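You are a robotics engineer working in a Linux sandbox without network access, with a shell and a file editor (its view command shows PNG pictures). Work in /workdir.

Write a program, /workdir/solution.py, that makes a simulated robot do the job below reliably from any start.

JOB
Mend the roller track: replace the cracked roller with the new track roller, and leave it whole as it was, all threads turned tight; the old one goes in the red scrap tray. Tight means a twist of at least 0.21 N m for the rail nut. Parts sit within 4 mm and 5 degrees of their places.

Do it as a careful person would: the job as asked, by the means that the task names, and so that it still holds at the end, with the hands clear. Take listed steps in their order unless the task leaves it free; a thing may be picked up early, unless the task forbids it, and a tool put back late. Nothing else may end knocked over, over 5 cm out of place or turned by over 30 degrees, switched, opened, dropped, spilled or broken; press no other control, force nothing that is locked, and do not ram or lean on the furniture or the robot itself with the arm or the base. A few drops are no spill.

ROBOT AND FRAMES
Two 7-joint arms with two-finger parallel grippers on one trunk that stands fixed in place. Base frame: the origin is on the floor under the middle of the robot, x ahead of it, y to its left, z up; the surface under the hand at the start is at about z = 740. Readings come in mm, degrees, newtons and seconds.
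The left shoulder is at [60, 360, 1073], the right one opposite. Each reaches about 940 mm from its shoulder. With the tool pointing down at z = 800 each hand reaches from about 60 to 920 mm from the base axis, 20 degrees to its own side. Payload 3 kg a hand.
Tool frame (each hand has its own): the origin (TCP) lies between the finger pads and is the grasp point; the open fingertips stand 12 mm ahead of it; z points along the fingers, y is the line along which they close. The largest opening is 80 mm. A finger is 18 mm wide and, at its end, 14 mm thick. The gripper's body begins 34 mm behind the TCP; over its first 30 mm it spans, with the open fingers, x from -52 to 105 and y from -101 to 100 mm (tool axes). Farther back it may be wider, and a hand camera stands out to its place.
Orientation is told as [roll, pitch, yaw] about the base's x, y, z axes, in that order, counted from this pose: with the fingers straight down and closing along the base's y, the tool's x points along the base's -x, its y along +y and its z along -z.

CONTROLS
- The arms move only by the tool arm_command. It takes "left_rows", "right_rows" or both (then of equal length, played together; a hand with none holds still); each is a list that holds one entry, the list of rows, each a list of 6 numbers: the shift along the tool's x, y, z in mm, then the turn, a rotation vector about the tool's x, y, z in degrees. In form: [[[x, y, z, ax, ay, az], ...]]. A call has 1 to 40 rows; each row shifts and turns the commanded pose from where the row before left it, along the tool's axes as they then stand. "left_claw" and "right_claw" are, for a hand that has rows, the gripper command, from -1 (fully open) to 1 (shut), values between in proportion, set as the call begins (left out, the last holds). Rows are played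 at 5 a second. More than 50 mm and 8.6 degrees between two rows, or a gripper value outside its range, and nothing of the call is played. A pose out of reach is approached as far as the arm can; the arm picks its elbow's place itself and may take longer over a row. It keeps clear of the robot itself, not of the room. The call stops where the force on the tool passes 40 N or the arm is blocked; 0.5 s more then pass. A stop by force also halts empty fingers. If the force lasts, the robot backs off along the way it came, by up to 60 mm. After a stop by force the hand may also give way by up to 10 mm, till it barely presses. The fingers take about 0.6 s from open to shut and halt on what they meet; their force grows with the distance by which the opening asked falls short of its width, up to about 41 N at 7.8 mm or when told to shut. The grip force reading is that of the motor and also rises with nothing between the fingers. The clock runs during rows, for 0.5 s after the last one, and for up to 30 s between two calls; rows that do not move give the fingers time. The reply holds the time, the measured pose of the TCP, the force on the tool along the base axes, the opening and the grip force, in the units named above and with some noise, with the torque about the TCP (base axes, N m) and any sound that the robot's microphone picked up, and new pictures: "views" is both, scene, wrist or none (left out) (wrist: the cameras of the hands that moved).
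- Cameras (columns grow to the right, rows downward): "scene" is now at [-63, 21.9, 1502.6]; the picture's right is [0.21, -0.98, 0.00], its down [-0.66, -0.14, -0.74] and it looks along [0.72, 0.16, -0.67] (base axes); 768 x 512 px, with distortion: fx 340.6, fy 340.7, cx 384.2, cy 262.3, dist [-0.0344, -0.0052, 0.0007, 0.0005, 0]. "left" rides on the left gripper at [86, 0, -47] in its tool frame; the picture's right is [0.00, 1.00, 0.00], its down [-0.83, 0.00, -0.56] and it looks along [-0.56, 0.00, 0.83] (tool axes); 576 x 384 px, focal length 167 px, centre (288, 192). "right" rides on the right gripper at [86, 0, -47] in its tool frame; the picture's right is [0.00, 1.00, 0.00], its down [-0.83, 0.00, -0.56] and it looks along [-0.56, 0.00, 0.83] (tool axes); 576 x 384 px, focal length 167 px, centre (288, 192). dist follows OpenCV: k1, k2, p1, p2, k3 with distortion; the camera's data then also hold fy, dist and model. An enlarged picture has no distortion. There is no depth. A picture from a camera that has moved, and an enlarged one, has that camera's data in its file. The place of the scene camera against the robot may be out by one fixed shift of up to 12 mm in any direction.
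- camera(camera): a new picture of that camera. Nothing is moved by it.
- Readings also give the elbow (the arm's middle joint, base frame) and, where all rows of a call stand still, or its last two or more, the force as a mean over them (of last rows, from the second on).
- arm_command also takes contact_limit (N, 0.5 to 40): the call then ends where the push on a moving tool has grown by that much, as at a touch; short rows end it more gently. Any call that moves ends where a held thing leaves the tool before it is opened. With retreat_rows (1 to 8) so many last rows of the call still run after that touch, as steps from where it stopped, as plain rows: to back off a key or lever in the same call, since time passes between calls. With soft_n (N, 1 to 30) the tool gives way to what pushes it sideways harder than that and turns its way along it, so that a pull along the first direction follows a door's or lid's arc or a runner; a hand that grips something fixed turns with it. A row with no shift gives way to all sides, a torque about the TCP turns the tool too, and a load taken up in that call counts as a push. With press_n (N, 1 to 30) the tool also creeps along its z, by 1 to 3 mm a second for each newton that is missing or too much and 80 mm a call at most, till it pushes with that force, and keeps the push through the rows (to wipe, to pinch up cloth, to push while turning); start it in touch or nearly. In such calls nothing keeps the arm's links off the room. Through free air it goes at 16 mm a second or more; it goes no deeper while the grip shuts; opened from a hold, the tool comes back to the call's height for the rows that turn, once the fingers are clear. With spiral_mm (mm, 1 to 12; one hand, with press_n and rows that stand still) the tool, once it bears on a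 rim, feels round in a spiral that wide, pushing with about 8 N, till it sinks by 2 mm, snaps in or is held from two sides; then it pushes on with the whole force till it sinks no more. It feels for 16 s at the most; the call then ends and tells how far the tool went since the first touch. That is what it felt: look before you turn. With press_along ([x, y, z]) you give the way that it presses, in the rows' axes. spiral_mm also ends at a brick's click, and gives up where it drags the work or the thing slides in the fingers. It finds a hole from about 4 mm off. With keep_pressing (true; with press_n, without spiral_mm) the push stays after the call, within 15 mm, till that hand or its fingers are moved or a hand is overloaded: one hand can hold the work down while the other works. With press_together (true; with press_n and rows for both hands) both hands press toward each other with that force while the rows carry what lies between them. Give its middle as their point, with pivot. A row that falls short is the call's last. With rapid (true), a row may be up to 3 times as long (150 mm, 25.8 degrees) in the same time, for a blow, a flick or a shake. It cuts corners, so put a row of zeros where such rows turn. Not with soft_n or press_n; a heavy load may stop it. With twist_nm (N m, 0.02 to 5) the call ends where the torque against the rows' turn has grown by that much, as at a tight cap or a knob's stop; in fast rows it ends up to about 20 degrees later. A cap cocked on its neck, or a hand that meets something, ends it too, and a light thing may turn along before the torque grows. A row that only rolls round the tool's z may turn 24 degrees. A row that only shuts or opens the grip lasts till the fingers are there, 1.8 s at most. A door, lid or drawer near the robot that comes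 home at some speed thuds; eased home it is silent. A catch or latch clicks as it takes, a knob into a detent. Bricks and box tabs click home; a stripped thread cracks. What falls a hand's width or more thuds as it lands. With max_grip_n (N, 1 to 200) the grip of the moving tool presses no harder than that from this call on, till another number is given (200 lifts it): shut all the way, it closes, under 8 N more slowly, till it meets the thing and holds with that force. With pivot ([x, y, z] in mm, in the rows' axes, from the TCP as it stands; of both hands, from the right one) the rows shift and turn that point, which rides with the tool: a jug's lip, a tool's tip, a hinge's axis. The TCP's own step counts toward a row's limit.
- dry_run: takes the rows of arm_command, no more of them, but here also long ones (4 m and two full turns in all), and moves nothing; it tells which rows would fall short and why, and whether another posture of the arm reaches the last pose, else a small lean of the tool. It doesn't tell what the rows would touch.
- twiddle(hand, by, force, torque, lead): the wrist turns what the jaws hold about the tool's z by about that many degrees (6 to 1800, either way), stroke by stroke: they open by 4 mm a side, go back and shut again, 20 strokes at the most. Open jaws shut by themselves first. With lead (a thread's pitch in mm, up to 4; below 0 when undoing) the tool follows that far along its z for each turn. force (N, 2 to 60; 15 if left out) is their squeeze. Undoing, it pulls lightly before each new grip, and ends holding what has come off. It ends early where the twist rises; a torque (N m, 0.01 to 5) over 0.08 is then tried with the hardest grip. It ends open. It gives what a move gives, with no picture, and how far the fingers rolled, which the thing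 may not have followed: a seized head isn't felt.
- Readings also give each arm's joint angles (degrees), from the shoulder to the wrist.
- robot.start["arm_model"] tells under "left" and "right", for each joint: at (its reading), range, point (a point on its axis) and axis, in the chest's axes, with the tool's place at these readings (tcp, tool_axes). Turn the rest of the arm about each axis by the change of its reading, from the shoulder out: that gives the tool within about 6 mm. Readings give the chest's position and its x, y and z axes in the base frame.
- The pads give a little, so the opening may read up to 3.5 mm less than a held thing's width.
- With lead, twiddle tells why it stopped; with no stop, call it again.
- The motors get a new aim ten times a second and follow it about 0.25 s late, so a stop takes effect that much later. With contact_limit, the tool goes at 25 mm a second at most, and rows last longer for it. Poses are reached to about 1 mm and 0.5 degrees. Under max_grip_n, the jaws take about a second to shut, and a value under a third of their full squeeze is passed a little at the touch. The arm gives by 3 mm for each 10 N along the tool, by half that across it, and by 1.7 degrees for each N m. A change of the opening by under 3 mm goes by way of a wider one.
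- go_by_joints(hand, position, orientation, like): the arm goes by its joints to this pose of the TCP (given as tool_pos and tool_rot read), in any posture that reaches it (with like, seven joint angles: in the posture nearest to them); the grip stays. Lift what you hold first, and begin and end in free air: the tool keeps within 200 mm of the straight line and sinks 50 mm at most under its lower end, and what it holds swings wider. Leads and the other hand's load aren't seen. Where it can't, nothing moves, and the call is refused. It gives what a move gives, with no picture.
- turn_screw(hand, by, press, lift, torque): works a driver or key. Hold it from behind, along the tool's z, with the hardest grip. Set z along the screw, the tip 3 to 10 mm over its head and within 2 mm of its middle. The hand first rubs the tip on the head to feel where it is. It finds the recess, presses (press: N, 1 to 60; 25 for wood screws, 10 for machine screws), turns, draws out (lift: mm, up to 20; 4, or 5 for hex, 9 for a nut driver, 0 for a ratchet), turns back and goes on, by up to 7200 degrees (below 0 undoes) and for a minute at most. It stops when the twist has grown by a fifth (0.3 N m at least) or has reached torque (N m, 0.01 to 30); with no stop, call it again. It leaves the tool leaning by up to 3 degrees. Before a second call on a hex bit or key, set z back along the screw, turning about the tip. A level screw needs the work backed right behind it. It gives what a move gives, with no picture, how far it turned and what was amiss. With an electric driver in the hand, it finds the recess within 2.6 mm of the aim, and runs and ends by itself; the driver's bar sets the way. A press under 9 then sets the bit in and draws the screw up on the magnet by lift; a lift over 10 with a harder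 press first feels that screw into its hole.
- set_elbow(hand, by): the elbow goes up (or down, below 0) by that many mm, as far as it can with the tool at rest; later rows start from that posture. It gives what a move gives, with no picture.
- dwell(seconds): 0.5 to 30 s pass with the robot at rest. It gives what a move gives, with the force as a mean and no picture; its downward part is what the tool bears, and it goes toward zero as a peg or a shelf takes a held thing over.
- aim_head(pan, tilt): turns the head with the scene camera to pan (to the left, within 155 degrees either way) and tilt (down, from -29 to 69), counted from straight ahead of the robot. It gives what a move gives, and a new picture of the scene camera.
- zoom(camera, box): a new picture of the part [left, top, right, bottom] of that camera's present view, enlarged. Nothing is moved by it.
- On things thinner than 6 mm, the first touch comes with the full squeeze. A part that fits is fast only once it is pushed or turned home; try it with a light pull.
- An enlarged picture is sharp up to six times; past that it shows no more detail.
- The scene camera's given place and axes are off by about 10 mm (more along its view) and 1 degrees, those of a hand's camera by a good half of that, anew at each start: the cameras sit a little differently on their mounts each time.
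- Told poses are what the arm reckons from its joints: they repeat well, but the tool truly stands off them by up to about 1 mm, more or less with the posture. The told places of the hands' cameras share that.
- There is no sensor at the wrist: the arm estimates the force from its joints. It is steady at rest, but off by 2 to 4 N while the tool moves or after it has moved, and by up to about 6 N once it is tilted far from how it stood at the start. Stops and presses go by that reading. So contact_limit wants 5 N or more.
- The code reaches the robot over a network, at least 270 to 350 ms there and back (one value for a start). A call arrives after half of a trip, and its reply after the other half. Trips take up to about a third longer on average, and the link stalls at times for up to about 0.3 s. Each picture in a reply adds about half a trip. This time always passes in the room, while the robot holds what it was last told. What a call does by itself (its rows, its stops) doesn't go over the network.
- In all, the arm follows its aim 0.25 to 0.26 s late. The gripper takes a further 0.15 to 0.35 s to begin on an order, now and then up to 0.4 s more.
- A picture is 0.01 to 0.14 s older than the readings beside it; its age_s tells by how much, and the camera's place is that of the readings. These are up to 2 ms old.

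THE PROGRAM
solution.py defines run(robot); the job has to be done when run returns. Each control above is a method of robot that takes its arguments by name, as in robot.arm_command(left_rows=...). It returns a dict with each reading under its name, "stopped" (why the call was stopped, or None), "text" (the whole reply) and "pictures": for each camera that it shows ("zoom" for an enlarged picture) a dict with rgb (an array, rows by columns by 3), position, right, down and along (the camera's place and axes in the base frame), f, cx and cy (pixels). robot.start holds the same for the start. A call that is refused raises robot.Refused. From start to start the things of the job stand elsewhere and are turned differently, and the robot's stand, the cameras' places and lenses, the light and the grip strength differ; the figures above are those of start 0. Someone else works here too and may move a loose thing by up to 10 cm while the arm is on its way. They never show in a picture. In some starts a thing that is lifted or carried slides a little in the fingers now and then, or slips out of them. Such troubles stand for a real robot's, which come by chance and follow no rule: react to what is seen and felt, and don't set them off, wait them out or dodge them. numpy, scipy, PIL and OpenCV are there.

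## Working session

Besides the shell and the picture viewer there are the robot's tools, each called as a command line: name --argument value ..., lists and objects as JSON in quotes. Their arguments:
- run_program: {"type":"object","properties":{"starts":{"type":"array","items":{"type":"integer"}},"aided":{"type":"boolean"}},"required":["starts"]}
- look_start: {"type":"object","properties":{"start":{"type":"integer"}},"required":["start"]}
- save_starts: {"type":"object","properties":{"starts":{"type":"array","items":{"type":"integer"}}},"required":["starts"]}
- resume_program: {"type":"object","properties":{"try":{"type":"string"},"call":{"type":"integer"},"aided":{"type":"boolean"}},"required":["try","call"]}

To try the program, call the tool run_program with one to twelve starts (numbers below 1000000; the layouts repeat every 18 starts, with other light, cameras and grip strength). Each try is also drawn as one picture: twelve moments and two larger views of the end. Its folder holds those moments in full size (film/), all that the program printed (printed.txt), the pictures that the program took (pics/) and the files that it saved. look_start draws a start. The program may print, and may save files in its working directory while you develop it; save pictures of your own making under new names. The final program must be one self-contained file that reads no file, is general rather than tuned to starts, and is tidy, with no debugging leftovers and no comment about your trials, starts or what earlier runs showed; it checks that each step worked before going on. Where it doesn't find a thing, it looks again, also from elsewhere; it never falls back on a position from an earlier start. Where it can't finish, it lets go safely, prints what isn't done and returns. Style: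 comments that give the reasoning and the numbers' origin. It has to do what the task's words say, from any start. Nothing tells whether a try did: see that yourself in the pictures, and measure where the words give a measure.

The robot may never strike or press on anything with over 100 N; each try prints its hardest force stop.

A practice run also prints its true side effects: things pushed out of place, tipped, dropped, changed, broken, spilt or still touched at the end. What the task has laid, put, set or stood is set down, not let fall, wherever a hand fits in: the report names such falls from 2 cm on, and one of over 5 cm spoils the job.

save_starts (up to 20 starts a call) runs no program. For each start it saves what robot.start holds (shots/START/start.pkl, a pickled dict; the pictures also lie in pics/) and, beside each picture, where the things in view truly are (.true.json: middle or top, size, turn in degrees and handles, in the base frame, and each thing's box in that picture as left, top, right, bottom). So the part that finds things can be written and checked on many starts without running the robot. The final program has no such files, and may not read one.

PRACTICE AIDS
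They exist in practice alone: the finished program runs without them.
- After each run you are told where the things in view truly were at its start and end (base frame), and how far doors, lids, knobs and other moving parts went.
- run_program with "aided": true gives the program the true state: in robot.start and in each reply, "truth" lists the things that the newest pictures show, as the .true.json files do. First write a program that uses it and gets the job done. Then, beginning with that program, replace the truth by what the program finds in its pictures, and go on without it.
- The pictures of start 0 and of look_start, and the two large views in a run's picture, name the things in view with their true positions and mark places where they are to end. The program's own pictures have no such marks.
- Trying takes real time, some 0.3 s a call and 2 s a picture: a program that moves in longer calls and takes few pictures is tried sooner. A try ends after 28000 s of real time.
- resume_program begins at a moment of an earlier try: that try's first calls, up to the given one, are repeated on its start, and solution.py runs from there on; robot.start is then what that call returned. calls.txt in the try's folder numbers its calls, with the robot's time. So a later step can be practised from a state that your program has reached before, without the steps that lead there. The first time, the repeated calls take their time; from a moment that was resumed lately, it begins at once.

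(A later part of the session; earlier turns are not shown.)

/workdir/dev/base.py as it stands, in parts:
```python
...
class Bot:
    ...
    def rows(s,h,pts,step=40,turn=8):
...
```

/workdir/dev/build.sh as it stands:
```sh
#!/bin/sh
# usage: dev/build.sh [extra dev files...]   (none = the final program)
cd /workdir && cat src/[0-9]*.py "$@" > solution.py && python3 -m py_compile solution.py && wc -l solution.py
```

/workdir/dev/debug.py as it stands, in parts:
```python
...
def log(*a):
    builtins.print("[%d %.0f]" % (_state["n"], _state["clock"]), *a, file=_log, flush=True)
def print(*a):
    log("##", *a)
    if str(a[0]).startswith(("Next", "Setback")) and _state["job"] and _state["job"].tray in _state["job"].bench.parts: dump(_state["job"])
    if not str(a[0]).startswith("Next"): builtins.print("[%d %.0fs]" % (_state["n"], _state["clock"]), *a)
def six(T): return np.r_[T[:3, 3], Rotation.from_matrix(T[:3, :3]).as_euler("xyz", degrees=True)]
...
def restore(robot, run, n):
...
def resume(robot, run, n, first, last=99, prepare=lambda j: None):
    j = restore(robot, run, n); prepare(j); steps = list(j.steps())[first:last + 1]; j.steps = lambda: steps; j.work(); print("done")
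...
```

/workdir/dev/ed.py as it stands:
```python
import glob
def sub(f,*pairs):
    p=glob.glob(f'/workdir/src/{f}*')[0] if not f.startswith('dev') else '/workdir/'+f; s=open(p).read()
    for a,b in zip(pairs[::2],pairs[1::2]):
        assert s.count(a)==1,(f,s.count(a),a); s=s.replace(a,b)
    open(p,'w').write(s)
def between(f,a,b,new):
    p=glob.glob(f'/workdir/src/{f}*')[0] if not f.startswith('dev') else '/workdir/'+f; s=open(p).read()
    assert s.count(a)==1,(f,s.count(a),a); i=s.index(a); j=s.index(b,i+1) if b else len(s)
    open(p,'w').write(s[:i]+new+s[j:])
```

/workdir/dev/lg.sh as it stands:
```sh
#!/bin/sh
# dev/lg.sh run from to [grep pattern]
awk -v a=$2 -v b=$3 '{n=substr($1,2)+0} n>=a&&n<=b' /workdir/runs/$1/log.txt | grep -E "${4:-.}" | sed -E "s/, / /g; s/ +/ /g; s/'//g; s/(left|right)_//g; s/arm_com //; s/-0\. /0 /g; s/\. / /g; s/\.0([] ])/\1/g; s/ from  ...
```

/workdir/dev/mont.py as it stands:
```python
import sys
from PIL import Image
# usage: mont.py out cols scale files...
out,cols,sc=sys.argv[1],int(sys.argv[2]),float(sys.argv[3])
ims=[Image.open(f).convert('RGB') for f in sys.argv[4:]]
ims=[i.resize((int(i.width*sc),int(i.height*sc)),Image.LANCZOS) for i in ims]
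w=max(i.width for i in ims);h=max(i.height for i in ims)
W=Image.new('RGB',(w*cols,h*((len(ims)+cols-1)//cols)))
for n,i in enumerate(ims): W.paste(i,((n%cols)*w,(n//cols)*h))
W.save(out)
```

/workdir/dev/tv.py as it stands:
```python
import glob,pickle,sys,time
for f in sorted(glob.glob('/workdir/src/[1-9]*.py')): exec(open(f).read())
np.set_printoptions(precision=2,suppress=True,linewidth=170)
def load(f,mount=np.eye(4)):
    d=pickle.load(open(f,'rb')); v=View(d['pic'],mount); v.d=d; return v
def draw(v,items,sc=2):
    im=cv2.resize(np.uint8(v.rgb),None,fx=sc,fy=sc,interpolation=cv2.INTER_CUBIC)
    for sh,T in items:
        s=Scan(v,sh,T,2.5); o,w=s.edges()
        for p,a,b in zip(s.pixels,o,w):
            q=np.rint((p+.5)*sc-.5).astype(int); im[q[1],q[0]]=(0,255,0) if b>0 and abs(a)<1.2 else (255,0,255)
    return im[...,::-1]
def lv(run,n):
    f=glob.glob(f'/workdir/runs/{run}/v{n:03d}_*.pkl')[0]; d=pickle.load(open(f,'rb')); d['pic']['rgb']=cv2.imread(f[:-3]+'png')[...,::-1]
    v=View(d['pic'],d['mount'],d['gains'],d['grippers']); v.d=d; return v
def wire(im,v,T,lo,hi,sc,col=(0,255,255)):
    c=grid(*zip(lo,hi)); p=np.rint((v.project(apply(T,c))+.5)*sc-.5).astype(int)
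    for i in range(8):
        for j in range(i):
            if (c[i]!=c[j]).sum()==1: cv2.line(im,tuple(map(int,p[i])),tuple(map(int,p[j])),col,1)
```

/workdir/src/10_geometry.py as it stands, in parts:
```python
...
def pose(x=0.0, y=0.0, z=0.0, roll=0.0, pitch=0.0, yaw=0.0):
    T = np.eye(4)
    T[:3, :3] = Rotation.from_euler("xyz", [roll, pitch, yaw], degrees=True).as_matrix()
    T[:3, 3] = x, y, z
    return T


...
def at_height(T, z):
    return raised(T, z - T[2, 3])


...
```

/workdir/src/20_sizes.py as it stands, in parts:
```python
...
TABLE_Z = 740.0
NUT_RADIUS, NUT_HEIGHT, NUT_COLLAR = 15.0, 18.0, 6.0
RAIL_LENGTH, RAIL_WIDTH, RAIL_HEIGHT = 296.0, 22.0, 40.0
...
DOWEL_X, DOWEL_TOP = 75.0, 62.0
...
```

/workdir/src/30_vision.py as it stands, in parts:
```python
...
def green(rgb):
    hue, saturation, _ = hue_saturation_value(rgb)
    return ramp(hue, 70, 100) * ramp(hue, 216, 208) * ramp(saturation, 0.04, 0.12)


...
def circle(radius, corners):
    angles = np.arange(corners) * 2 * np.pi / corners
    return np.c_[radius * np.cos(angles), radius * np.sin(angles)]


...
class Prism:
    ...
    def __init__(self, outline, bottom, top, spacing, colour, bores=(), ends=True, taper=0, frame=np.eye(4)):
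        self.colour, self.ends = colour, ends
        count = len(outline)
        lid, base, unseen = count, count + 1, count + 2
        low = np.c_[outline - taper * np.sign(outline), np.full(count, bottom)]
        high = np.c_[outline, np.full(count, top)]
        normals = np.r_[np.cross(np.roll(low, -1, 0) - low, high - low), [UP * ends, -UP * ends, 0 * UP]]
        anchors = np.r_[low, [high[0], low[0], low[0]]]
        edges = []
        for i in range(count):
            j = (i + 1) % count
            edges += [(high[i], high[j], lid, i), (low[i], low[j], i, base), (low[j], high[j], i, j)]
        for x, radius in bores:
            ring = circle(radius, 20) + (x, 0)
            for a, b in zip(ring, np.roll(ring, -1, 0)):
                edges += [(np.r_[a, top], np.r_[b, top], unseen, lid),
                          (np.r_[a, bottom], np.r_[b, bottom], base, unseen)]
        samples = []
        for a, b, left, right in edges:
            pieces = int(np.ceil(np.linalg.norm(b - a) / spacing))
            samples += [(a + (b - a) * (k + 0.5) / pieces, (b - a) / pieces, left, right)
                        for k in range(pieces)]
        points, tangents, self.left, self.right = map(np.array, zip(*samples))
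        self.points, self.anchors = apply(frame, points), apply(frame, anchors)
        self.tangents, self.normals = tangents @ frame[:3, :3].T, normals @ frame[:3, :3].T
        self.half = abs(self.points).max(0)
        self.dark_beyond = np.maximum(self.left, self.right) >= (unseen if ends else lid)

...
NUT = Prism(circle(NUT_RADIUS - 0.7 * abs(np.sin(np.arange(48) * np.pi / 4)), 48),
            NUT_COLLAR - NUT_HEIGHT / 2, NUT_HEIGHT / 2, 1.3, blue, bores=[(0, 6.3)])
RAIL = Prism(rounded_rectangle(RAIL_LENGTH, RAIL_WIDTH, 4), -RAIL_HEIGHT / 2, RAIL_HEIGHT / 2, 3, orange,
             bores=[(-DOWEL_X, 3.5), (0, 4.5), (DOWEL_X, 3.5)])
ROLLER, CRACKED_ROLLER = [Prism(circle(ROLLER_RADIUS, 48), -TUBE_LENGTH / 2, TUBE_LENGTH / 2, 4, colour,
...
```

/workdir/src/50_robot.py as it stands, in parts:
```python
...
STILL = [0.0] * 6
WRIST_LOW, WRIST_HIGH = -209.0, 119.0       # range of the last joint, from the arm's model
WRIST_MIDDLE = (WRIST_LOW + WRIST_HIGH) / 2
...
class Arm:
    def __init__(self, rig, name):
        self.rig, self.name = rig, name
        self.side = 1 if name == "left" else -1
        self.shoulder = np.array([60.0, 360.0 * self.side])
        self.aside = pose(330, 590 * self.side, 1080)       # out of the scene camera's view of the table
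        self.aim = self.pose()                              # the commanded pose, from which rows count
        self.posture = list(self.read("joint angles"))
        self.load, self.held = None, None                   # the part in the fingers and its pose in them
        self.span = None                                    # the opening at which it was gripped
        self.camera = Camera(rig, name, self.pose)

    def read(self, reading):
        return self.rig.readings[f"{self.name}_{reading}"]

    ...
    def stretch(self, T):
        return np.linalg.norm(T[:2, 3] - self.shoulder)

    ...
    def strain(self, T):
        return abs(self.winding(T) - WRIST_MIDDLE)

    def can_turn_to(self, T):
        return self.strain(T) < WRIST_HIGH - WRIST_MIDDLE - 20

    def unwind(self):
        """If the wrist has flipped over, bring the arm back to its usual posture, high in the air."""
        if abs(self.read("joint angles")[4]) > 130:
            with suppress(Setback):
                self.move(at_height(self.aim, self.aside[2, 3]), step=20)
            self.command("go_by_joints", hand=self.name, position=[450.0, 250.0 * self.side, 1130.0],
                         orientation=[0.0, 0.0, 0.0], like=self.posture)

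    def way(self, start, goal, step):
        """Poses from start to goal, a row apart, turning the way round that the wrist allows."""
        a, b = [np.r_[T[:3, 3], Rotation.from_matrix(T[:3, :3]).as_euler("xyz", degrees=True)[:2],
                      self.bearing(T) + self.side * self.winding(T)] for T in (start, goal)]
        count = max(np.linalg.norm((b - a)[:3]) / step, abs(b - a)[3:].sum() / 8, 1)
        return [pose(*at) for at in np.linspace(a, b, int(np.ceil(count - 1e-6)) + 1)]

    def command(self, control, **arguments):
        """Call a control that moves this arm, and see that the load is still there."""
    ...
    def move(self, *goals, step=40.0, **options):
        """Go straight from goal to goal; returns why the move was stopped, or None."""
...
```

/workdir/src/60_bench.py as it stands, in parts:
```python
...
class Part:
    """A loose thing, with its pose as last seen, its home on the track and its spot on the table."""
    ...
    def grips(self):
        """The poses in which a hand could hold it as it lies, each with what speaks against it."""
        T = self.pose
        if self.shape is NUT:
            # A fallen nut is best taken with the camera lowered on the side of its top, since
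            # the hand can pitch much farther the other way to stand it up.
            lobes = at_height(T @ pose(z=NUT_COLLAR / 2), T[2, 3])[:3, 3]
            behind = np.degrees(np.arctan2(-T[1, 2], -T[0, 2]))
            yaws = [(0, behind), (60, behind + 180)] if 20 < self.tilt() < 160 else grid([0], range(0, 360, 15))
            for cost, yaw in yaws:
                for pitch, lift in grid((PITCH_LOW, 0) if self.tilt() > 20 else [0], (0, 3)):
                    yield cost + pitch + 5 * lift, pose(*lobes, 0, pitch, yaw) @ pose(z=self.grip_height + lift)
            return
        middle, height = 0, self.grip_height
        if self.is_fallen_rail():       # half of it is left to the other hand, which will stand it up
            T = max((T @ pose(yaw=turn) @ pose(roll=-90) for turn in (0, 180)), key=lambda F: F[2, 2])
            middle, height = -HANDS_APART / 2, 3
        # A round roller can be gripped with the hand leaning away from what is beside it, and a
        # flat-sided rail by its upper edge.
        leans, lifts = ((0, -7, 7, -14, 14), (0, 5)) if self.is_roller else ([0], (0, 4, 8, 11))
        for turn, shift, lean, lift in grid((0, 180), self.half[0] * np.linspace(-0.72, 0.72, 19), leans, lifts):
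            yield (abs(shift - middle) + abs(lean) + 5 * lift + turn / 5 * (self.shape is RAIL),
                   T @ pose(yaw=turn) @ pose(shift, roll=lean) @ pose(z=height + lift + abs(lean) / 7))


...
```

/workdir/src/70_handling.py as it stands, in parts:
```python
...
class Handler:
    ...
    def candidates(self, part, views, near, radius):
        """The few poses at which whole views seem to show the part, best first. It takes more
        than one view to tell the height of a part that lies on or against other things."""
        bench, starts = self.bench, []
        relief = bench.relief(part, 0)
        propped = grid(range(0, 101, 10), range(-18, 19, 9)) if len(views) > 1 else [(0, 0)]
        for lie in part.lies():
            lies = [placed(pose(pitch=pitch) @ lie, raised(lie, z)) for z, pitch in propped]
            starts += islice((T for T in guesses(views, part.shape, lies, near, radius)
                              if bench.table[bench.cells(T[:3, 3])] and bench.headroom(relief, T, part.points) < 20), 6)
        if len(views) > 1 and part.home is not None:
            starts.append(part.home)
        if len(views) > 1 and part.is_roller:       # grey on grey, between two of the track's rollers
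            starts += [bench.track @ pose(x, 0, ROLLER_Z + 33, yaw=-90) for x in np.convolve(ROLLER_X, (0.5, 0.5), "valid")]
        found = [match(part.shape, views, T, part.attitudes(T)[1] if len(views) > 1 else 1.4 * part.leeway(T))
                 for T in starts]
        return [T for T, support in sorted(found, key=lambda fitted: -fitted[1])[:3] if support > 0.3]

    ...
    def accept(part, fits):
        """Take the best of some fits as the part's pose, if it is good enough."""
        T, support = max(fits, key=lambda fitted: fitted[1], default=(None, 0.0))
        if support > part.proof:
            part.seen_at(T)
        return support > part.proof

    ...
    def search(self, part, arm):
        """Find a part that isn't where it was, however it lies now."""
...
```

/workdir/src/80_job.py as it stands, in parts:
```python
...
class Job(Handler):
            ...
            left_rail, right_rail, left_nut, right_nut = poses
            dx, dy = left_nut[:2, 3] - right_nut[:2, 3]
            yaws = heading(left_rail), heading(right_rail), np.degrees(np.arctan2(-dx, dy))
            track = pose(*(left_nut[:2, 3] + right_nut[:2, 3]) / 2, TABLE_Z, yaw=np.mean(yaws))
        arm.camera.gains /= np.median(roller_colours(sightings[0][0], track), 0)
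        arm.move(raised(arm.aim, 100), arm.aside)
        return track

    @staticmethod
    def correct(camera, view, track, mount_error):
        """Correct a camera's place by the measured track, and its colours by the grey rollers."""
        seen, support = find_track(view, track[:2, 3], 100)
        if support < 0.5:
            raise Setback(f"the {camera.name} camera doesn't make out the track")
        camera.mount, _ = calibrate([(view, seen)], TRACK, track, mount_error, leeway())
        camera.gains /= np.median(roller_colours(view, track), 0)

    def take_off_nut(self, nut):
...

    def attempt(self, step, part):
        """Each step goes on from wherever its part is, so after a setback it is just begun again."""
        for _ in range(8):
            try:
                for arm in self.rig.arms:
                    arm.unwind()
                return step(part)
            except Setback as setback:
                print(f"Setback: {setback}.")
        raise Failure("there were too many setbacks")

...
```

resume_program --try "025_start35" --call 309 --aided true

```text
start 35: the program ran to its end; ended at 865 s after 36 calls; force stops 0; side effects: rb rail1 is still touched; picture: runs/027_start35/film.png
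truly, at the start (base frame, mm): track roller middle [528.0, 150.0, 785.0], turned -90.0 degrees; track roller middle [630.0, 477.0, 771.0], turned -54.0 degrees; track roller middle [678.0, 150.0, 785.0], turned -90.0 degrees; track roller middle [753.0, 150.0, 785.0], turned -90.0 degrees; guide rail middle [640.0, 265.0, 810.0], turned -90.0 degrees; guide rail middle [640.0, 35.0, 810.0], turned -90.0 degrees; rail nut middle [640.0, 265.0, 839.0], turned -90.0 degrees; rail nut middle [640.0, 35.0, 839.0], turned -90.0 degrees; cracked roller middle [603.0, 150.0, 785.0], turned -90.0 degrees; red scrap tray top [640.0, -220.0, 745.0], turned -90.0 degrees; roller rest middle [630.0, 477.0, 749.0], turned -54.0 degrees; red scrap tray middle [640.0, -220.0, 760.0], turned -90.0 degrees; leaflet middle [843.0, 538.0, 873.0], turned -93.0 degrees
truly, at the end (base frame, mm): track roller middle [528.0, 150.0, 785.0], turned -90.0 degrees; track roller middle [602.0, 150.0, 785.0], turned -90.0 degrees; track roller middle [678.0, 150.0, 785.0], turned -90.0 degrees; track roller middle [753.0, 150.0, 785.0], turned -90.0 degrees; guide rail middle [640.0, 264.0, 810.0], turned -90.0 degrees; guide rail middle [474.0, -120.0, 949.0], turned 91.0 degrees; rail nut middle [499.0, 463.0, 749.0], turned 92.0 degrees; rail nut middle [427.0, -178.0, 749.0], turned -13.0 degrees; cracked roller middle [642.0, -219.0, 770.0], turned -180.0 degrees; red scrap tray middle [640.0, -220.0, 760.0], turned -90.0 degrees
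[316 841s] Setback: go_by_joints was refused: it found no way there; nothing moved.
[319 845s] Setback: go_by_joints was refused: it found no way there; nothing moved.
[322 848s] Setback: go_by_joints was refused: it found no way there; nothing moved.
[325 851s] Setback: go_by_joints was refused: it found no way there; nothing moved.
[328 854s] Setback: go_by_joints was refused: it found no way there; nothing moved.
[331 858s] Setback: go_by_joints was refused: it found no way there; nothing moved.
[334 861s] Setback: go_by_joints was refused: it found no way there; nothing moved.
[337 864s] Setback: go_by_joints was refused: it found no way there; nothing moved.
[337 864s] Giving up, as there were too many setbacks.
[337 864s] Not done: fit the right rail.
[337 864s] done
```

```bash
cd /workdir && cat dev/reg.py; cat > dev/x1.py <<'E'
def run(robot):
    j = restore(robot, "025_start35", 309); a = j.rig.right
    P = builtins.print
    P(a.read("joint angles"), a.read("elbow"))
    with suppress(Setback): a.move(at_height(a.aim, 1080), step=20)
    P(six(a.pose()), a.read("joint angles"), a.read("elbow"))
    like = [13.9, -1.3, 7.6, 116.1, 0.2, 65.1, 21.4]
    for by in (100, 100):
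        r = a.command("set_elbow", hand="right", by=by); P("elbow", a.read("joint angles"), a.read("elbow"))
    for pos in ([450, -250, 1130], [568, -159, 1097], [330, -590, 1080], [600, -300, 1200], a.read("tool_pos")):
        try:
            a.command("go_by_joints", hand="right", position=pos, orientation=[0, 0, 0], like=like)
            P("ok", pos, a.read("joint angles")); break
        except Setback as e: P(pos, e)
E
dev/build.sh dev/debug.py dev/x1.py
```

```text
"""replay logged matches: python3 dev/reg.py 'runs/018*' [name filter]"""
exec(open('/workdir/dev/tv.py').read())
import re,collections
from multiprocessing import Pool
SH={"rail nut":NUT,"guide rail":RAIL,"track roller":ROLLER,"cracked roller":CRACKED_ROLLER,"red scrap tray":TRAY}
def cases(d):
    L=open(d+'/log.txt').read().split('\n')
    for i,l in enumerate(L):
        m=re.search(r"match (.*?) (\[.*?\]) ([\d.]+) \[(.*?)\] from \[(.*?)\] ?(TRUE (\[.*?\]) yaw (\S+) tilt (\S+))?",l)
        if m and (len(sys.argv)<3 or sys.argv[2] in m[1]):
            yield d[5:],m[1],eval(m[2]),float(m[3]),pose(*map(float,m[5].split())),eval(m[7]) if m[7] else None,' held ' in L[i+1]
def do(c):
    cv2.setNumThreads(1)
    r,name,tags,s0,start,true,held=c; sh=SH[name]; V=[lv(r,int(t[1:4])) for t in tags]; p=Part('',sh,start)
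    F=p.hold_leeway(V[0].screens[0 if 'left' in tags[0] else 1][0]) if held else p.leeway(start)
    H=V[0].screens[0 if 'left' in tags[0] else 1][0]
    T,s=match(sh,V,H@pose(**eval(sys.argv[3]))@inverse(H)@start if held and len(sys.argv)>3 else start,F)
    e=None if true is None else T[:3,3]-true
    if true is not None and np.linalg.norm(start[:3,3]-true)>25 and np.linalg.norm(e)>12: kind='false'
    else: kind='held' if held else tags[0][5:]
    if kind in('false','scene') and V[0].f<400 and 'scene' in tags[0]: kind+='-wide'
    return name,kind,r,tags[0],s0,s,e
if __name__=='__main__':
    C=[c for d in sorted(glob.glob(sys.argv[1])) for c in cases(d)]
    if len(sys.argv)>3: C=[c for c in C if c[-1]]
    G=collections.defaultdict(list)
    for x in Pool(8).map(do,C): G[x[:2]].append(x[2:])
    for k,v in sorted(G.items()):
        s=np.array([x[3] for x in v]); E=[(np.linalg.norm(x[4]),x) for x in v if x[4] is not None]; w=v[s.argmax() if 'false' in k[1] else s.argmin()]
        print(*k,len(v),'%.2f %.2f %.2f %.2f'%tuple(np.percentile(s,[0,10,50,100])),w[0][:3]+w[0][9:],w[1][:4],end=' ')
        if E and 'false' not in k[1]: b=max(E,key=lambda x:x[0])[1]; print('err %.1f, %d>3, max'%(np.median([x[0] for x in E]),sum(x[0]>3 for x in E)),b[4].round(1),b[0],b[1][:4],end='')
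        print()
1700 solution.py
```

resume_program --try "025_start35" --call 309 --aided true

```text
start 35: the program ran to its end; ended at 845 s after 14 calls; force stops 0; side effects: rb rail1 is still touched; picture: runs/028_start35/film.png
truly, at the start (base frame, mm): track roller middle [528.0, 150.0, 785.0], turned -90.0 degrees; track roller middle [630.0, 477.0, 771.0], turned -54.0 degrees; track roller middle [678.0, 150.0, 785.0], turned -90.0 degrees; track roller middle [753.0, 150.0, 785.0], turned -90.0 degrees; guide rail middle [640.0, 265.0, 810.0], turned -90.0 degrees; guide rail middle [640.0, 35.0, 810.0], turned -90.0 degrees; rail nut middle [640.0, 265.0, 839.0], turned -90.0 degrees; rail nut middle [640.0, 35.0, 839.0], turned -90.0 degrees; cracked roller middle [603.0, 150.0, 785.0], turned -90.0 degrees; red scrap tray top [640.0, -220.0, 745.0], turned -90.0 degrees; roller rest middle [630.0, 477.0, 749.0], turned -54.0 degrees; red scrap tray middle [640.0, -220.0, 760.0], turned -90.0 degrees; leaflet middle [843.0, 538.0, 873.0], turned -93.0 degrees
truly, at the end (base frame, mm): track roller middle [528.0, 150.0, 785.0], turned -90.0 degrees; track roller middle [602.0, 150.0, 785.0], turned -90.0 degrees; track roller middle [678.0, 150.0, 785.0], turned -90.0 degrees; track roller middle [753.0, 150.0, 785.0], turned -90.0 degrees; guide rail middle [640.0, 264.0, 810.0], turned -90.0 degrees; guide rail middle [489.0, -111.0, 813.0], turned 90.0 degrees; rail nut middle [499.0, 463.0, 749.0], turned 92.0 degrees; rail nut middle [427.0, -178.0, 749.0], turned -13.0 degrees; cracked roller middle [642.0, -219.0, 770.0], turned -180.0 degrees; red scrap tray middle [640.0, -220.0, 760.0], turned -90.0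 degrees
[21.7, 37.7, 15.3, 108.6, 162.6, -33.0, -131.7] [290.0, -245.0, 1275.0]
[ 451.  -111.1  823.9    2.3   -3.9   -0.2] [20.4, 33.2, 16.8, 111.5, 162.6, -33.0, -131.4] [276.0, -254.1, 1293.9]
elbow [20.4, 33.2, 16.8, 111.5, 162.6, -33.0, -131.4] [276.0, -254.1, 1293.9]
elbow [20.4, 33.2, 16.8, 111.5, 162.6, -33.0, -131.4] [276.0, -254.1, 1293.9]
[450, -250, 1130] go_by_joints was refused: it found no way there; nothing moved
[568, -159, 1097] go_by_joints was refused: it found no way there; nothing moved
[330, -590, 1080] go_by_joints was refused: it found no way there; nothing moved
[600, -300, 1200] go_by_joints was refused: it found no way there; nothing moved
[450.9, -110.9, 823.7] go_by_joints was refused: it found no way there; nothing moved
```

```bash
cd /workdir && cat > dev/e1.py <<'E'
exec(open('dev/ed.py').read())
between('50','    def unwind(self):','    def way(self','')
sub('50','''        self.posture = list(self.read("joint angles"))
''','','''        return self.strain(T) < WRIST_HIGH - WRIST_MIDDLE - 20
''','''        """Near the table, fingers that lean 33 degrees away from the shoulder are in line with
        the forearm, and the wrist flips over there; 22 degrees are allowed."""
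        lean = T[:2, 2] @ (self.shoulder - T[:2, 3]) / self.stretch(T)
        return self.strain(T) < WRIST_HIGH - WRIST_MIDDLE - 20 and lean < np.sin(np.radians(22))
''')
sub('80','''    def attempt(self, step, part):''','''    @staticmethod
    def attempt(step, part):''','''                for arm in self.rig.arms:
                    arm.unwind()
''','')
sub('70','''< 20), 6)''','''< 20), 10)''','''-fitted[1])[:3] if''','''-fitted[1])[:4] if''',
'''        """Take the best of some fits as the part's pose, if it is good enough."""
''','''        """Take the best of some fits as the part's pose, if it is good enough and above the table."""
        fits = [(T, support) for T, support in fits if T[2, 3] > TABLE_Z + part.half.min() - 8]
''')
sub('dev/reg.py',"p=Part('',sh,start)","p=Part('',sh); p.pose=start")
E
python3 dev/e1.py; python3 dev/reg.py 'runs/02[45]*' 'track roller'; sed -i 's/ramp(saturation, 0.04, 0.12)/ramp(saturation, 0.07, 0.16)/' src/30_vision.py; echo; python3 dev/reg.py 'runs/02[45]*' 'track roller'
cat > dev/x1.py <<'E'
def run(robot):
    resume(robot, "025_start35", 270, 9, 9)
E
dev/build.sh dev/debug.py dev/x1.py
```

```text
track roller false 51 0.27 0.32 0.47 0.66 02537 v022 
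track roller false-wide 110 0.31 0.41 0.53 0.70 02428 v022 
track roller held 66 0.80 0.84 0.91 0.99 02543 v184 err 0.7, 0>3, max [-1.7 -1.   0. ] 024_start22 v174
track roller left 46 0.00 0.89 0.94 0.99 02542 v027 err 0.8, 1>3, max [-0.1  4.  -6.9] 025_start42 v027
track roller scene 22 0.81 0.87 0.93 0.99 02540 v023 err 1.3, 1>3, max [-1.6 -2.3  1.2] 024_start29 v023
track roller scene-wide 21 0.63 0.76 0.87 0.98 02542 v046 err 4.3, 12>3, max [ 5.8  4.3 -5.6] 024_start27 v022

track roller false 51 0.28 0.35 0.45 0.66 02537 v022 
track roller false-wide 110 0.30 0.43 0.53 0.69 02428 v022 
track roller held 66 0.81 0.85 0.92 0.99 02543 v184 err 0.7, 0>3, max [-1.7 -1.   0. ] 024_start22 v174
track roller left 46 0.00 0.89 0.94 0.99 02542 v027 err 0.8, 1>3, max [-0.1  4.1 -7. ] 025_start42 v027
track roller scene 22 0.82 0.88 0.94 1.00 02540 v023 err 1.3, 1>3, max [-1.6 -2.3  1.2] 024_start29 v023
track roller scene-wide 21 0.71 0.80 0.88 0.98 02545 v022 err 4.4, 12>3, max [ 5.8  4.3 -5.6] 024_start27 v022
1682 solution.py
```

resume_program --try "025_start35" --call 270 --aided true

```text
start 35: the program ran to its end; ended at 1135 s after 141 calls; force stops 0; side effects: none; picture: runs/029_start35/film.png
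truly, at the start (base frame, mm): track roller middle [528.0, 150.0, 785.0], turned -90.0 degrees; track roller middle [630.0, 477.0, 771.0], turned -54.0 degrees; track roller middle [678.0, 150.0, 785.0], turned -90.0 degrees; track roller middle [753.0, 150.0, 785.0], turned -90.0 degrees; guide rail middle [640.0, 265.0, 810.0], turned -90.0 degrees; guide rail middle [640.0, 35.0, 810.0], turned -90.0 degrees; rail nut middle [640.0, 265.0, 839.0], turned -90.0 degrees; rail nut middle [640.0, 35.0, 839.0], turned -90.0 degrees; cracked roller middle [603.0, 150.0, 785.0], turned -90.0 degrees; red scrap tray top [640.0, -220.0, 745.0], turned -90.0 degrees; roller rest middle [630.0, 477.0, 749.0], turned -54.0 degrees; red scrap tray middle [640.0, -220.0, 760.0], turned -90.0 degrees; leaflet middle [843.0, 538.0, 873.0], turned -93.0 degrees
truly, at the end (base frame, mm): track roller middle [528.0, 150.0, 785.0], turned -90.0 degrees; track roller middle [602.0, 150.0, 785.0], turned -90.0 degrees; track roller middle [678.0, 150.0, 785.0], turned -90.0 degrees; track roller middle [753.0, 150.0, 785.0], turned -90.0 degrees; guide rail middle [640.0, 264.0, 810.0], turned -90.0 degrees; guide rail middle [640.0, 36.0, 810.0], turned 90.0 degrees; rail nut middle [499.0, 463.0, 749.0], turned 92.0 degrees; rail nut middle [427.0, -178.0, 749.0], turned -13.0 degrees; cracked roller middle [642.0, -219.0, 770.0], turned -180.0 degrees; red scrap tray top [640.0, -220.0, 745.0], turned -90.0 degrees; red scrap tray middle [640.0, -220.0, 760.0], turned -90.0 degrees
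[274 0s] Looking for the right rail.
[329 895s] Setback: the right rail has left the fingers.
[329 895s] Looking for the right rail.
[411 1134s] The track is mended.
[411 1134s] done
```

```bash
cd /workdir && cat > dev/j6.sh <<'E'
#!/bin/sh
# smallest j6 / largest |j5| per run
for d in runs/$1; do python3 - $d <<'P'
import re,sys
J=[(l.split()[0],l.split()[2],*map(int,m.groups())) for l in open(sys.argv[1]+'/log.txt') if (m:=re.search(r' j \[(-?\d+), (-?\d+),',l))]
print(sys.argv[1][5:],min(J,key=lambda j:j[3]),max(J,key=lambda j:abs(j[2])))
P
done
E
chmod +x dev/j6.sh; dev/j6.sh '029*'; W=170 dev/lg.sh 029_start35 322 330; W=170 dev/lg.sh 029_start35 400 411 match | tail -1
cat > dev/x1.py <<'E'
def run(robot):
    x = robot.start["left_tool_pos"][0]
    resume(robot, *(("025_start37", 236) if x > 640 else ("025_start44", 239)), 10, 10)
E
grep -h "^\[236 .* l arm" runs/025_start37/log.txt | cut -c1-100; grep -h "^\[239 .* l arm" runs/025_start44/log.txt | cut -c1-100; dev/build.sh dev/debug.py dev/x1.py
```

```text
029_start35 ('[312', 'r', 11, 18) ('[299', 'l', 78, 36)
[322 872] r {rows: 2} [330.4 -590.8 1078.1] [0.2 0 0.1] [-0.4 -0.7 -0.9] 34.9 0 tz -0.27 j [-39 79 -6] 
[323 881] l {rows: 40 claw: 0.15} [528.6 59 884.1] [-0.1 0 0.2] [-0.7 -0.6 0.8] 33.6 0.1 tz 0.05 j [-10 37 40] 
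[324 884] l {rows: 12 claw: 0.15} [581 -81.1 829.4] [-0.1 0 0.2] [0.6 1.4 0.2] 33.6 0.1 tz 0.24 j [-15 44 49] 
[325 884] match guide rail [v325_left] 1.00 [579.5 -79 760.4 -0.2 0.2 0.1] TRUE [580 -79 760] yaw 90 tilt 0
[326 886] l {rows: 2} [580 -80.3 815.5] [-0.2 -0.1 0.2] [0.2 -0.7 0.7] 33.6 0.1 tz 0.1 j [-15 43 49] 
[327 889] l {rows: 12 cl: 9.0} [579.7 -80.3 770.3] [-0.2 -0.1 0.2] [0.4 0.4 0.2] 33.6 0.1 tz 0.15 j [-16 40 50] 
[328 891] l {rows: 4 max_grip_n: 200 claw: 1.0} [579.7 -80.3 770.5] [-0.2 -0.1 0.2] [-0.2 0.1 -1.3] 21.9 39.9 tz 0.21 j [-16 40 50] 
[329 895] l {rows: 32 cl: 14.0} [580.3 -79.7 824.8] [-0.1 0 0.2] [0.1 1 0.3] 0 31.6 tz -0.07 j [-15 44 49]  STOP15 the held thing left the tool; the commanded pose is now
[329 895] ## Setback: the right rail has left the fingers.
[329 895] ## Looking for the right rail.
[330 897] l {rows: 8} [532.5 -97.1 969.4] [-0.2 0 15.7] [-0.1 0.9 -0.8] 0 30.7 tz -0.05 j [-8 56 65] 
[411 1134] match guide rail [v411_left] 0.97 [640.2 35.7 810.4 0.2 0.3 0 ] TRUE [640 36 810] yaw 90 tilt 0
[236 668] l arm_com {'left_rows': 23} [701.2, 300.2, 884.1] [0.1, -0.4, 11.5] [-0.2, -0.9, 0.1] 0.0 
[239 656] l arm_com {'left_rows': 18} [640.9, 348.3, 882.0] [-0.3, -0.9, 1.4] [3.8, 0.3, -1.1] 0.0 3
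1683 solution.py
```

resume_program --try "025_start37" --call 236 --aided true

```text
start 37: the program ran to its end; ended at 1533 s after 256 calls; force stops 0; side effects: none; picture: runs/030_start37/film.png
truly, at the start (base frame, mm): track roller middle [678.0, 150.0, 785.0], turned -90.0 degrees; track roller middle [860.0, 457.0, 765.0], turned 67.0 degrees; track roller middle [828.0, 150.0, 785.0], turned -90.0 degrees; track roller middle [903.0, 150.0, 785.0], turned -90.0 degrees; guide rail middle [790.0, 265.0, 810.0], turned -90.0 degrees; guide rail middle [790.0, 35.0, 810.0], turned -90.0 degrees; rail nut middle [790.0, 265.0, 839.0], turned -90.0 degrees; rail nut middle [790.0, 35.0, 839.0], turned -90.0 degrees; cracked roller middle [753.0, 150.0, 785.0], turned -90.0 degrees; red scrap tray top [790.0, -220.0, 745.0], turned -90.0 degrees; roller rest middle [710.0, 470.0, 749.0], turned -90.0 degrees; red scrap tray middle [790.0, -220.0, 760.0], turned -90.0 degrees
truly, at the end (base frame, mm): track roller middle [678.0, 150.0, 785.0], turned -90.0 degrees; track roller middle [752.0, 150.0, 785.0], turned 90.0 degrees; track roller middle [828.0, 150.0, 785.0], turned -90.0 degrees; track roller middle [903.0, 150.0, 785.0], turned -90.0 degrees; guide rail middle [791.0, 265.0, 810.0], turned -90.0 degrees; guide rail middle [791.0, 35.0, 810.0], turned -90.0 degrees; rail nut middle [790.0, 265.0, 839.0], turned 42.0 degrees; rail nut middle [517.0, -170.0, 749.0], turned 94.0 degrees; cracked roller middle [791.0, -220.0, 770.0], turned -180.0 degrees; red scrap tray top [790.0, -220.0, 745.0], turned -90.0 degrees; roller rest middle [710.0, 470.0, 749.0], turned -90.0 degrees; leaflet middle [1073.0, 545.0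, 873.0], turned -93.0 degrees
[240 0s] Looking for the left nut.
[255 744s] Looking for the left nut.
[269 810s] Looking for the left nut.
[283 877s] Looking for the left nut.
[297 944s] Looking for the left nut.
[311 1012s] Setback: the left nut doesn't stay where it is seen.
[311 1012s] Looking for the left nut.
[325 1079s] Looking for the left nut.
[346 1166s] Setback: the left nut has left the fingers.
[346 1166s] Looking for the left nut.
solution.py:1238: UserWarning: Gimbal lock detected. Setting third angle to zero since it is not possible to uniquely determine all angles.
  T, support = match(part.shape, views, part.pose, part.hold_leeway(arm.pose()))
[373 1266s] Looking for the left nut.
[489 1529s] The left nut holds against 0.42 N m.
[492 1532s] The track is mended.
[492 1532s] done
```

```bash
cd /workdir && cat > dev/best.sh <<'E'
#!/bin/sh
# like lg.sh, but only the best match of each call and no dwell lines
W=400 /workdir/dev/lg.sh $1 $2 $3 "$4" | grep -v dwell | python3 -c "
import sys,re
out=[];last=None
for l in sys.stdin:
    l=re.sub(r' ?stops so far: \d+ the hardest at \d+ N','',l.rstrip()); m=re.search(r'match (.*?) \[(v.*?)\] (\S+)',l)
    if m:
        l=l.replace(m[2],m[2][:4]+('x%d'%m[2].count('v') if m[2].count('v')>1 else m[2][4:6]))
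        if last==m[2]:
            if float(m[3])>s: out[-1]=l;s=float(m[3])
            continue
        s=float(m[3])
    last=m and m[2]; out.append(l)
for l in out: print(l[:${W:-170}])"
E
chmod +x dev/best.sh; dev/best.sh 030_start37 250 256; dev/best.sh 030_start37 336 400 "##|match|held|cl: 7"; r=runs/030_start37; python3 dev/mont.py dev/m0.png 3 0.8 $r/v255_left.png $r/v339_left.png $r/v253_left.png
```

```text
[250 705] l {rows: 18} [665.6 349.7 969.9] [0 0 -45.9] [-2.8 -0.5 -0.1] 0 24.9 tz -0.12 j [9 52 -51]
[252 710] l {rows: 17} [670.3 270.4 969] [0.2 -0.2 51.5] [-1.5 0.5 2.2] 0 24.5 tz -0.23 j [16 53 50]
[253 710] match rail nut [v249x3] 0.72 [698.1 312 743.3 2.4 -0.5 3 ] TRUE [699 312 749] yaw 152 tilt 180
[254 744] l {rows: 24 claw: -0.05} [698.1 315.8 817.7] [0 -20 -90.1] [0 -0.5 -1.5] 41.8 0.1 tz -0.43 j [26 41 -111]
[255 744] match rail nut [v255_l] 0.56 [697.8 312.6 749.9 180 0 3 ] TRUE [699 312 749] yaw 152 tilt 180
[255 744] ## Looking for the left nut.
[256 748] l {rows: 14} [743.1 333 969.2] [-0.3 -0.1 -152.1] [-1.7 -0.4 0.1] 41.8 0.1 tz -0.13 j [-1 58 -149]
[337 1114] match rail nut [v333x3] 0.68 [698.3 312.2 743 3.3 1 -27.1] TRUE [699 312 749] yaw 152 tilt 180
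[339 1148] match rail nut [v339_l] 0.65 [ 698 312.7 749.8 -176.7 1.1 -28.3] TRUE [699 312 749] yaw 152 tilt 180
[345 1161] match rail nut [v345_l] 0.74 [ 697.9 311.9 808.6 -179.2 -7.5 82.3] TRUE [698 312 809] yaw 153 tilt 180
[345 1161] held left nut [ 0.3 -12.3 -27.4]
[346 1166] l {rows: 40} [606.1 370.1 819.3] [0.3 -0.2 -81.5] [-0.8 1.6 -0.6] 0 23 tz -0.22 j [9 28 -89]  STOP15 the held thing left the tool; the commanded pose is now th
[346 1166] ## Setback: the left nut has left the fingers.
[346 1166] ## Looking for the left nut.
[352 1180] match rail nut [v348x3] 0.83 [637.9 362.8 755.5 -92.3 15.9 2.9] TRUE [638 364 755] yaw 179 tilt 90
[358 1199] match rail nut [v354x3] 0.66 [637.8 369 754.6 90.6 -2.7 -2.2] TRUE [638 364 755] yaw 179 tilt 90
[360 1234] match rail nut [v360_l] 0.84 [637.8 363.5 755.2 -90 23.5 -2.2] TRUE [638 364 755] yaw 179 tilt 90
[366 1247] match rail nut [v366_l] 0.99 [637.1 364.3 812.6 113.6 -86 154 ] TRUE [638 364 812] yaw 177 tilt 90
[366 1247] held left nut [ 2.4 -8 -71.5]
[369 1257] match rail nut [v369_l] 0.91 [605.8 362.4 775.3 2.1 -19.8 84.9] TRUE [606 362 775] yaw -4 tilt 18
[369 1257] held left nut [ 3 -7.7 -71.7]
[373 1266] ## Looking for the left nut.
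[379 1280] match rail nut [v375x3] 0.76 [606.4 365 748.6 3.1 -13.3 -57.6] TRUE [606 366 749] yaw -3 tilt 0
[385 1304] match rail nut [v381x3] 0.90 [ 605.8 365.5 754.6 -178.1 0 146.6] TRUE [606 366 749] yaw -3 tilt 0
[387 1324] match rail nut [v387_l] 0.81 [605.9 365.5 748.4 0 0 147 ] TRUE [606 366 749] yaw -3 tilt 0
[393 1340] match rail nut [v393_l] 0.76 [605.4 365.7 876.6 -0.2 1.5 -33.8] TRUE [606 366 877] yaw -3 tilt 0
[393 1340] held left nut [-0.8 -7 1.3]
[396 1348] match rail nut [v396_l] 0.75 [789.4 264.9 878.9 -0.5 0.4 48 ] TRUE [790 266 879] yaw 80 tilt 2
[396 1348] held left nut [-1.3 -6.5 1.9]
[400 1355] match rail nut [v400_l] 0.76 [787.7 263.4 847.1 0.3 1.9 27 ] TRUE [790 265 846] yaw 81 tilt 0
[400 1355] held left nut [-2.5 -5.8 3.5]
```

View /workdir/dev/m0.png

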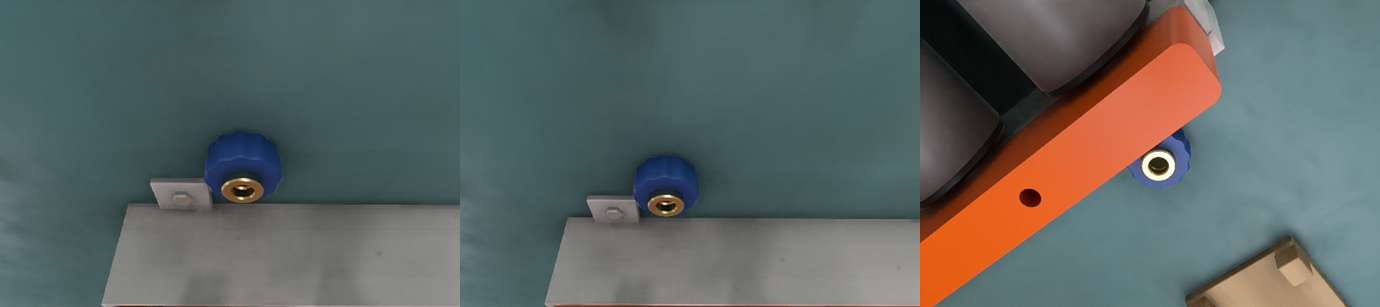

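```bash
cd /workdir && cat > dev/e1.py <<'E'
exec(open('dev/ed.py').read())
sub('30','''        for x, radius in bores:
            ring = circle(radius, 20) + (x, 0)
            for a, b in zip(ring, np.roll(ring, -1, 0)):
                edges += [(np.r_[a, top], np.r_[b, top], unseen, lid),
                          (np.r_[a, bottom], np.r_[b, bottom], base, unseen)]
''','''        for x, z, radius in bores:
            ring = np.c_[circle(radius, 20) + (x, 0), np.full(20, z)]
            faces = (unseen, lid) if z == top else (base, unseen)
            edges += [(a, b, *faces) for a, b in zip(ring, np.roll(ring, -1, 0))]
''','bores=[(0, 6.3)])','bores=[(0, NUT_HEIGHT / 2, 6.3)])',
'''bores=[(-DOWEL_X, 3.5), (0, 4.5), (DOWEL_X, 3.5)])''','''bores=[(x, z, radius) for x, radius in ((-DOWEL_X, 3.5), (0, 4.5), (DOWEL_X, 3.5))
                    for z in (-RAIL_HEIGHT / 2, RAIL_HEIGHT / 2)])''')
sub('60','else [0], (0, 3)):','else [0], (0, 1, 3)):')
E
python3 dev/e1.py; cat > dev/inject.py <<'E'


# ---- development only: let go of loads in mid-air, to practise the recovery ----
_inj = dict(on=False, rng=None, n=0, P=0.16, MAX=4)
_present = Handler.present
def present(self, arm, goal):
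    _inj["on"] = True
    try: return _present(self, arm, goal)
    finally: _inj["on"] = False
Handler.present = present
_play = Arm.play
def play(self, rows, opening=None, **k):
    if _inj["rng"] is None: _inj["rng"] = np.random.default_rng(int(abs(self.rig.scene.whole.rgb).sum()) % 100000)
    g = _inj["rng"]
    if _inj["on"] and self.load and len(rows) > 5 and _inj["n"] < _inj["MAX"] and g.random() < _inj["P"]:
        i = int(g.integers(4, len(rows))); _inj["n"] += 1
        log("## drop", self.load.name)
        _play(self, rows[:i], opening, **k)
        _play(self, rows[i:i + 3], self.span + 6)
        _play(self, [[0, 0, -25, 0, 0, 0]]); _play(self, [STILL] * 3, 0)
        return None
    return _play(self, rows, opening, **k)
Arm.play = play
E
sed -i 's/if not str(a\[0\]).startswith("Next"):/if not str(a[0]).startswith(("Next", "Looking")):/' dev/debug.py; dev/build.sh dev/debug.py dev/inject.py
```

```text
1703 solution.py
```

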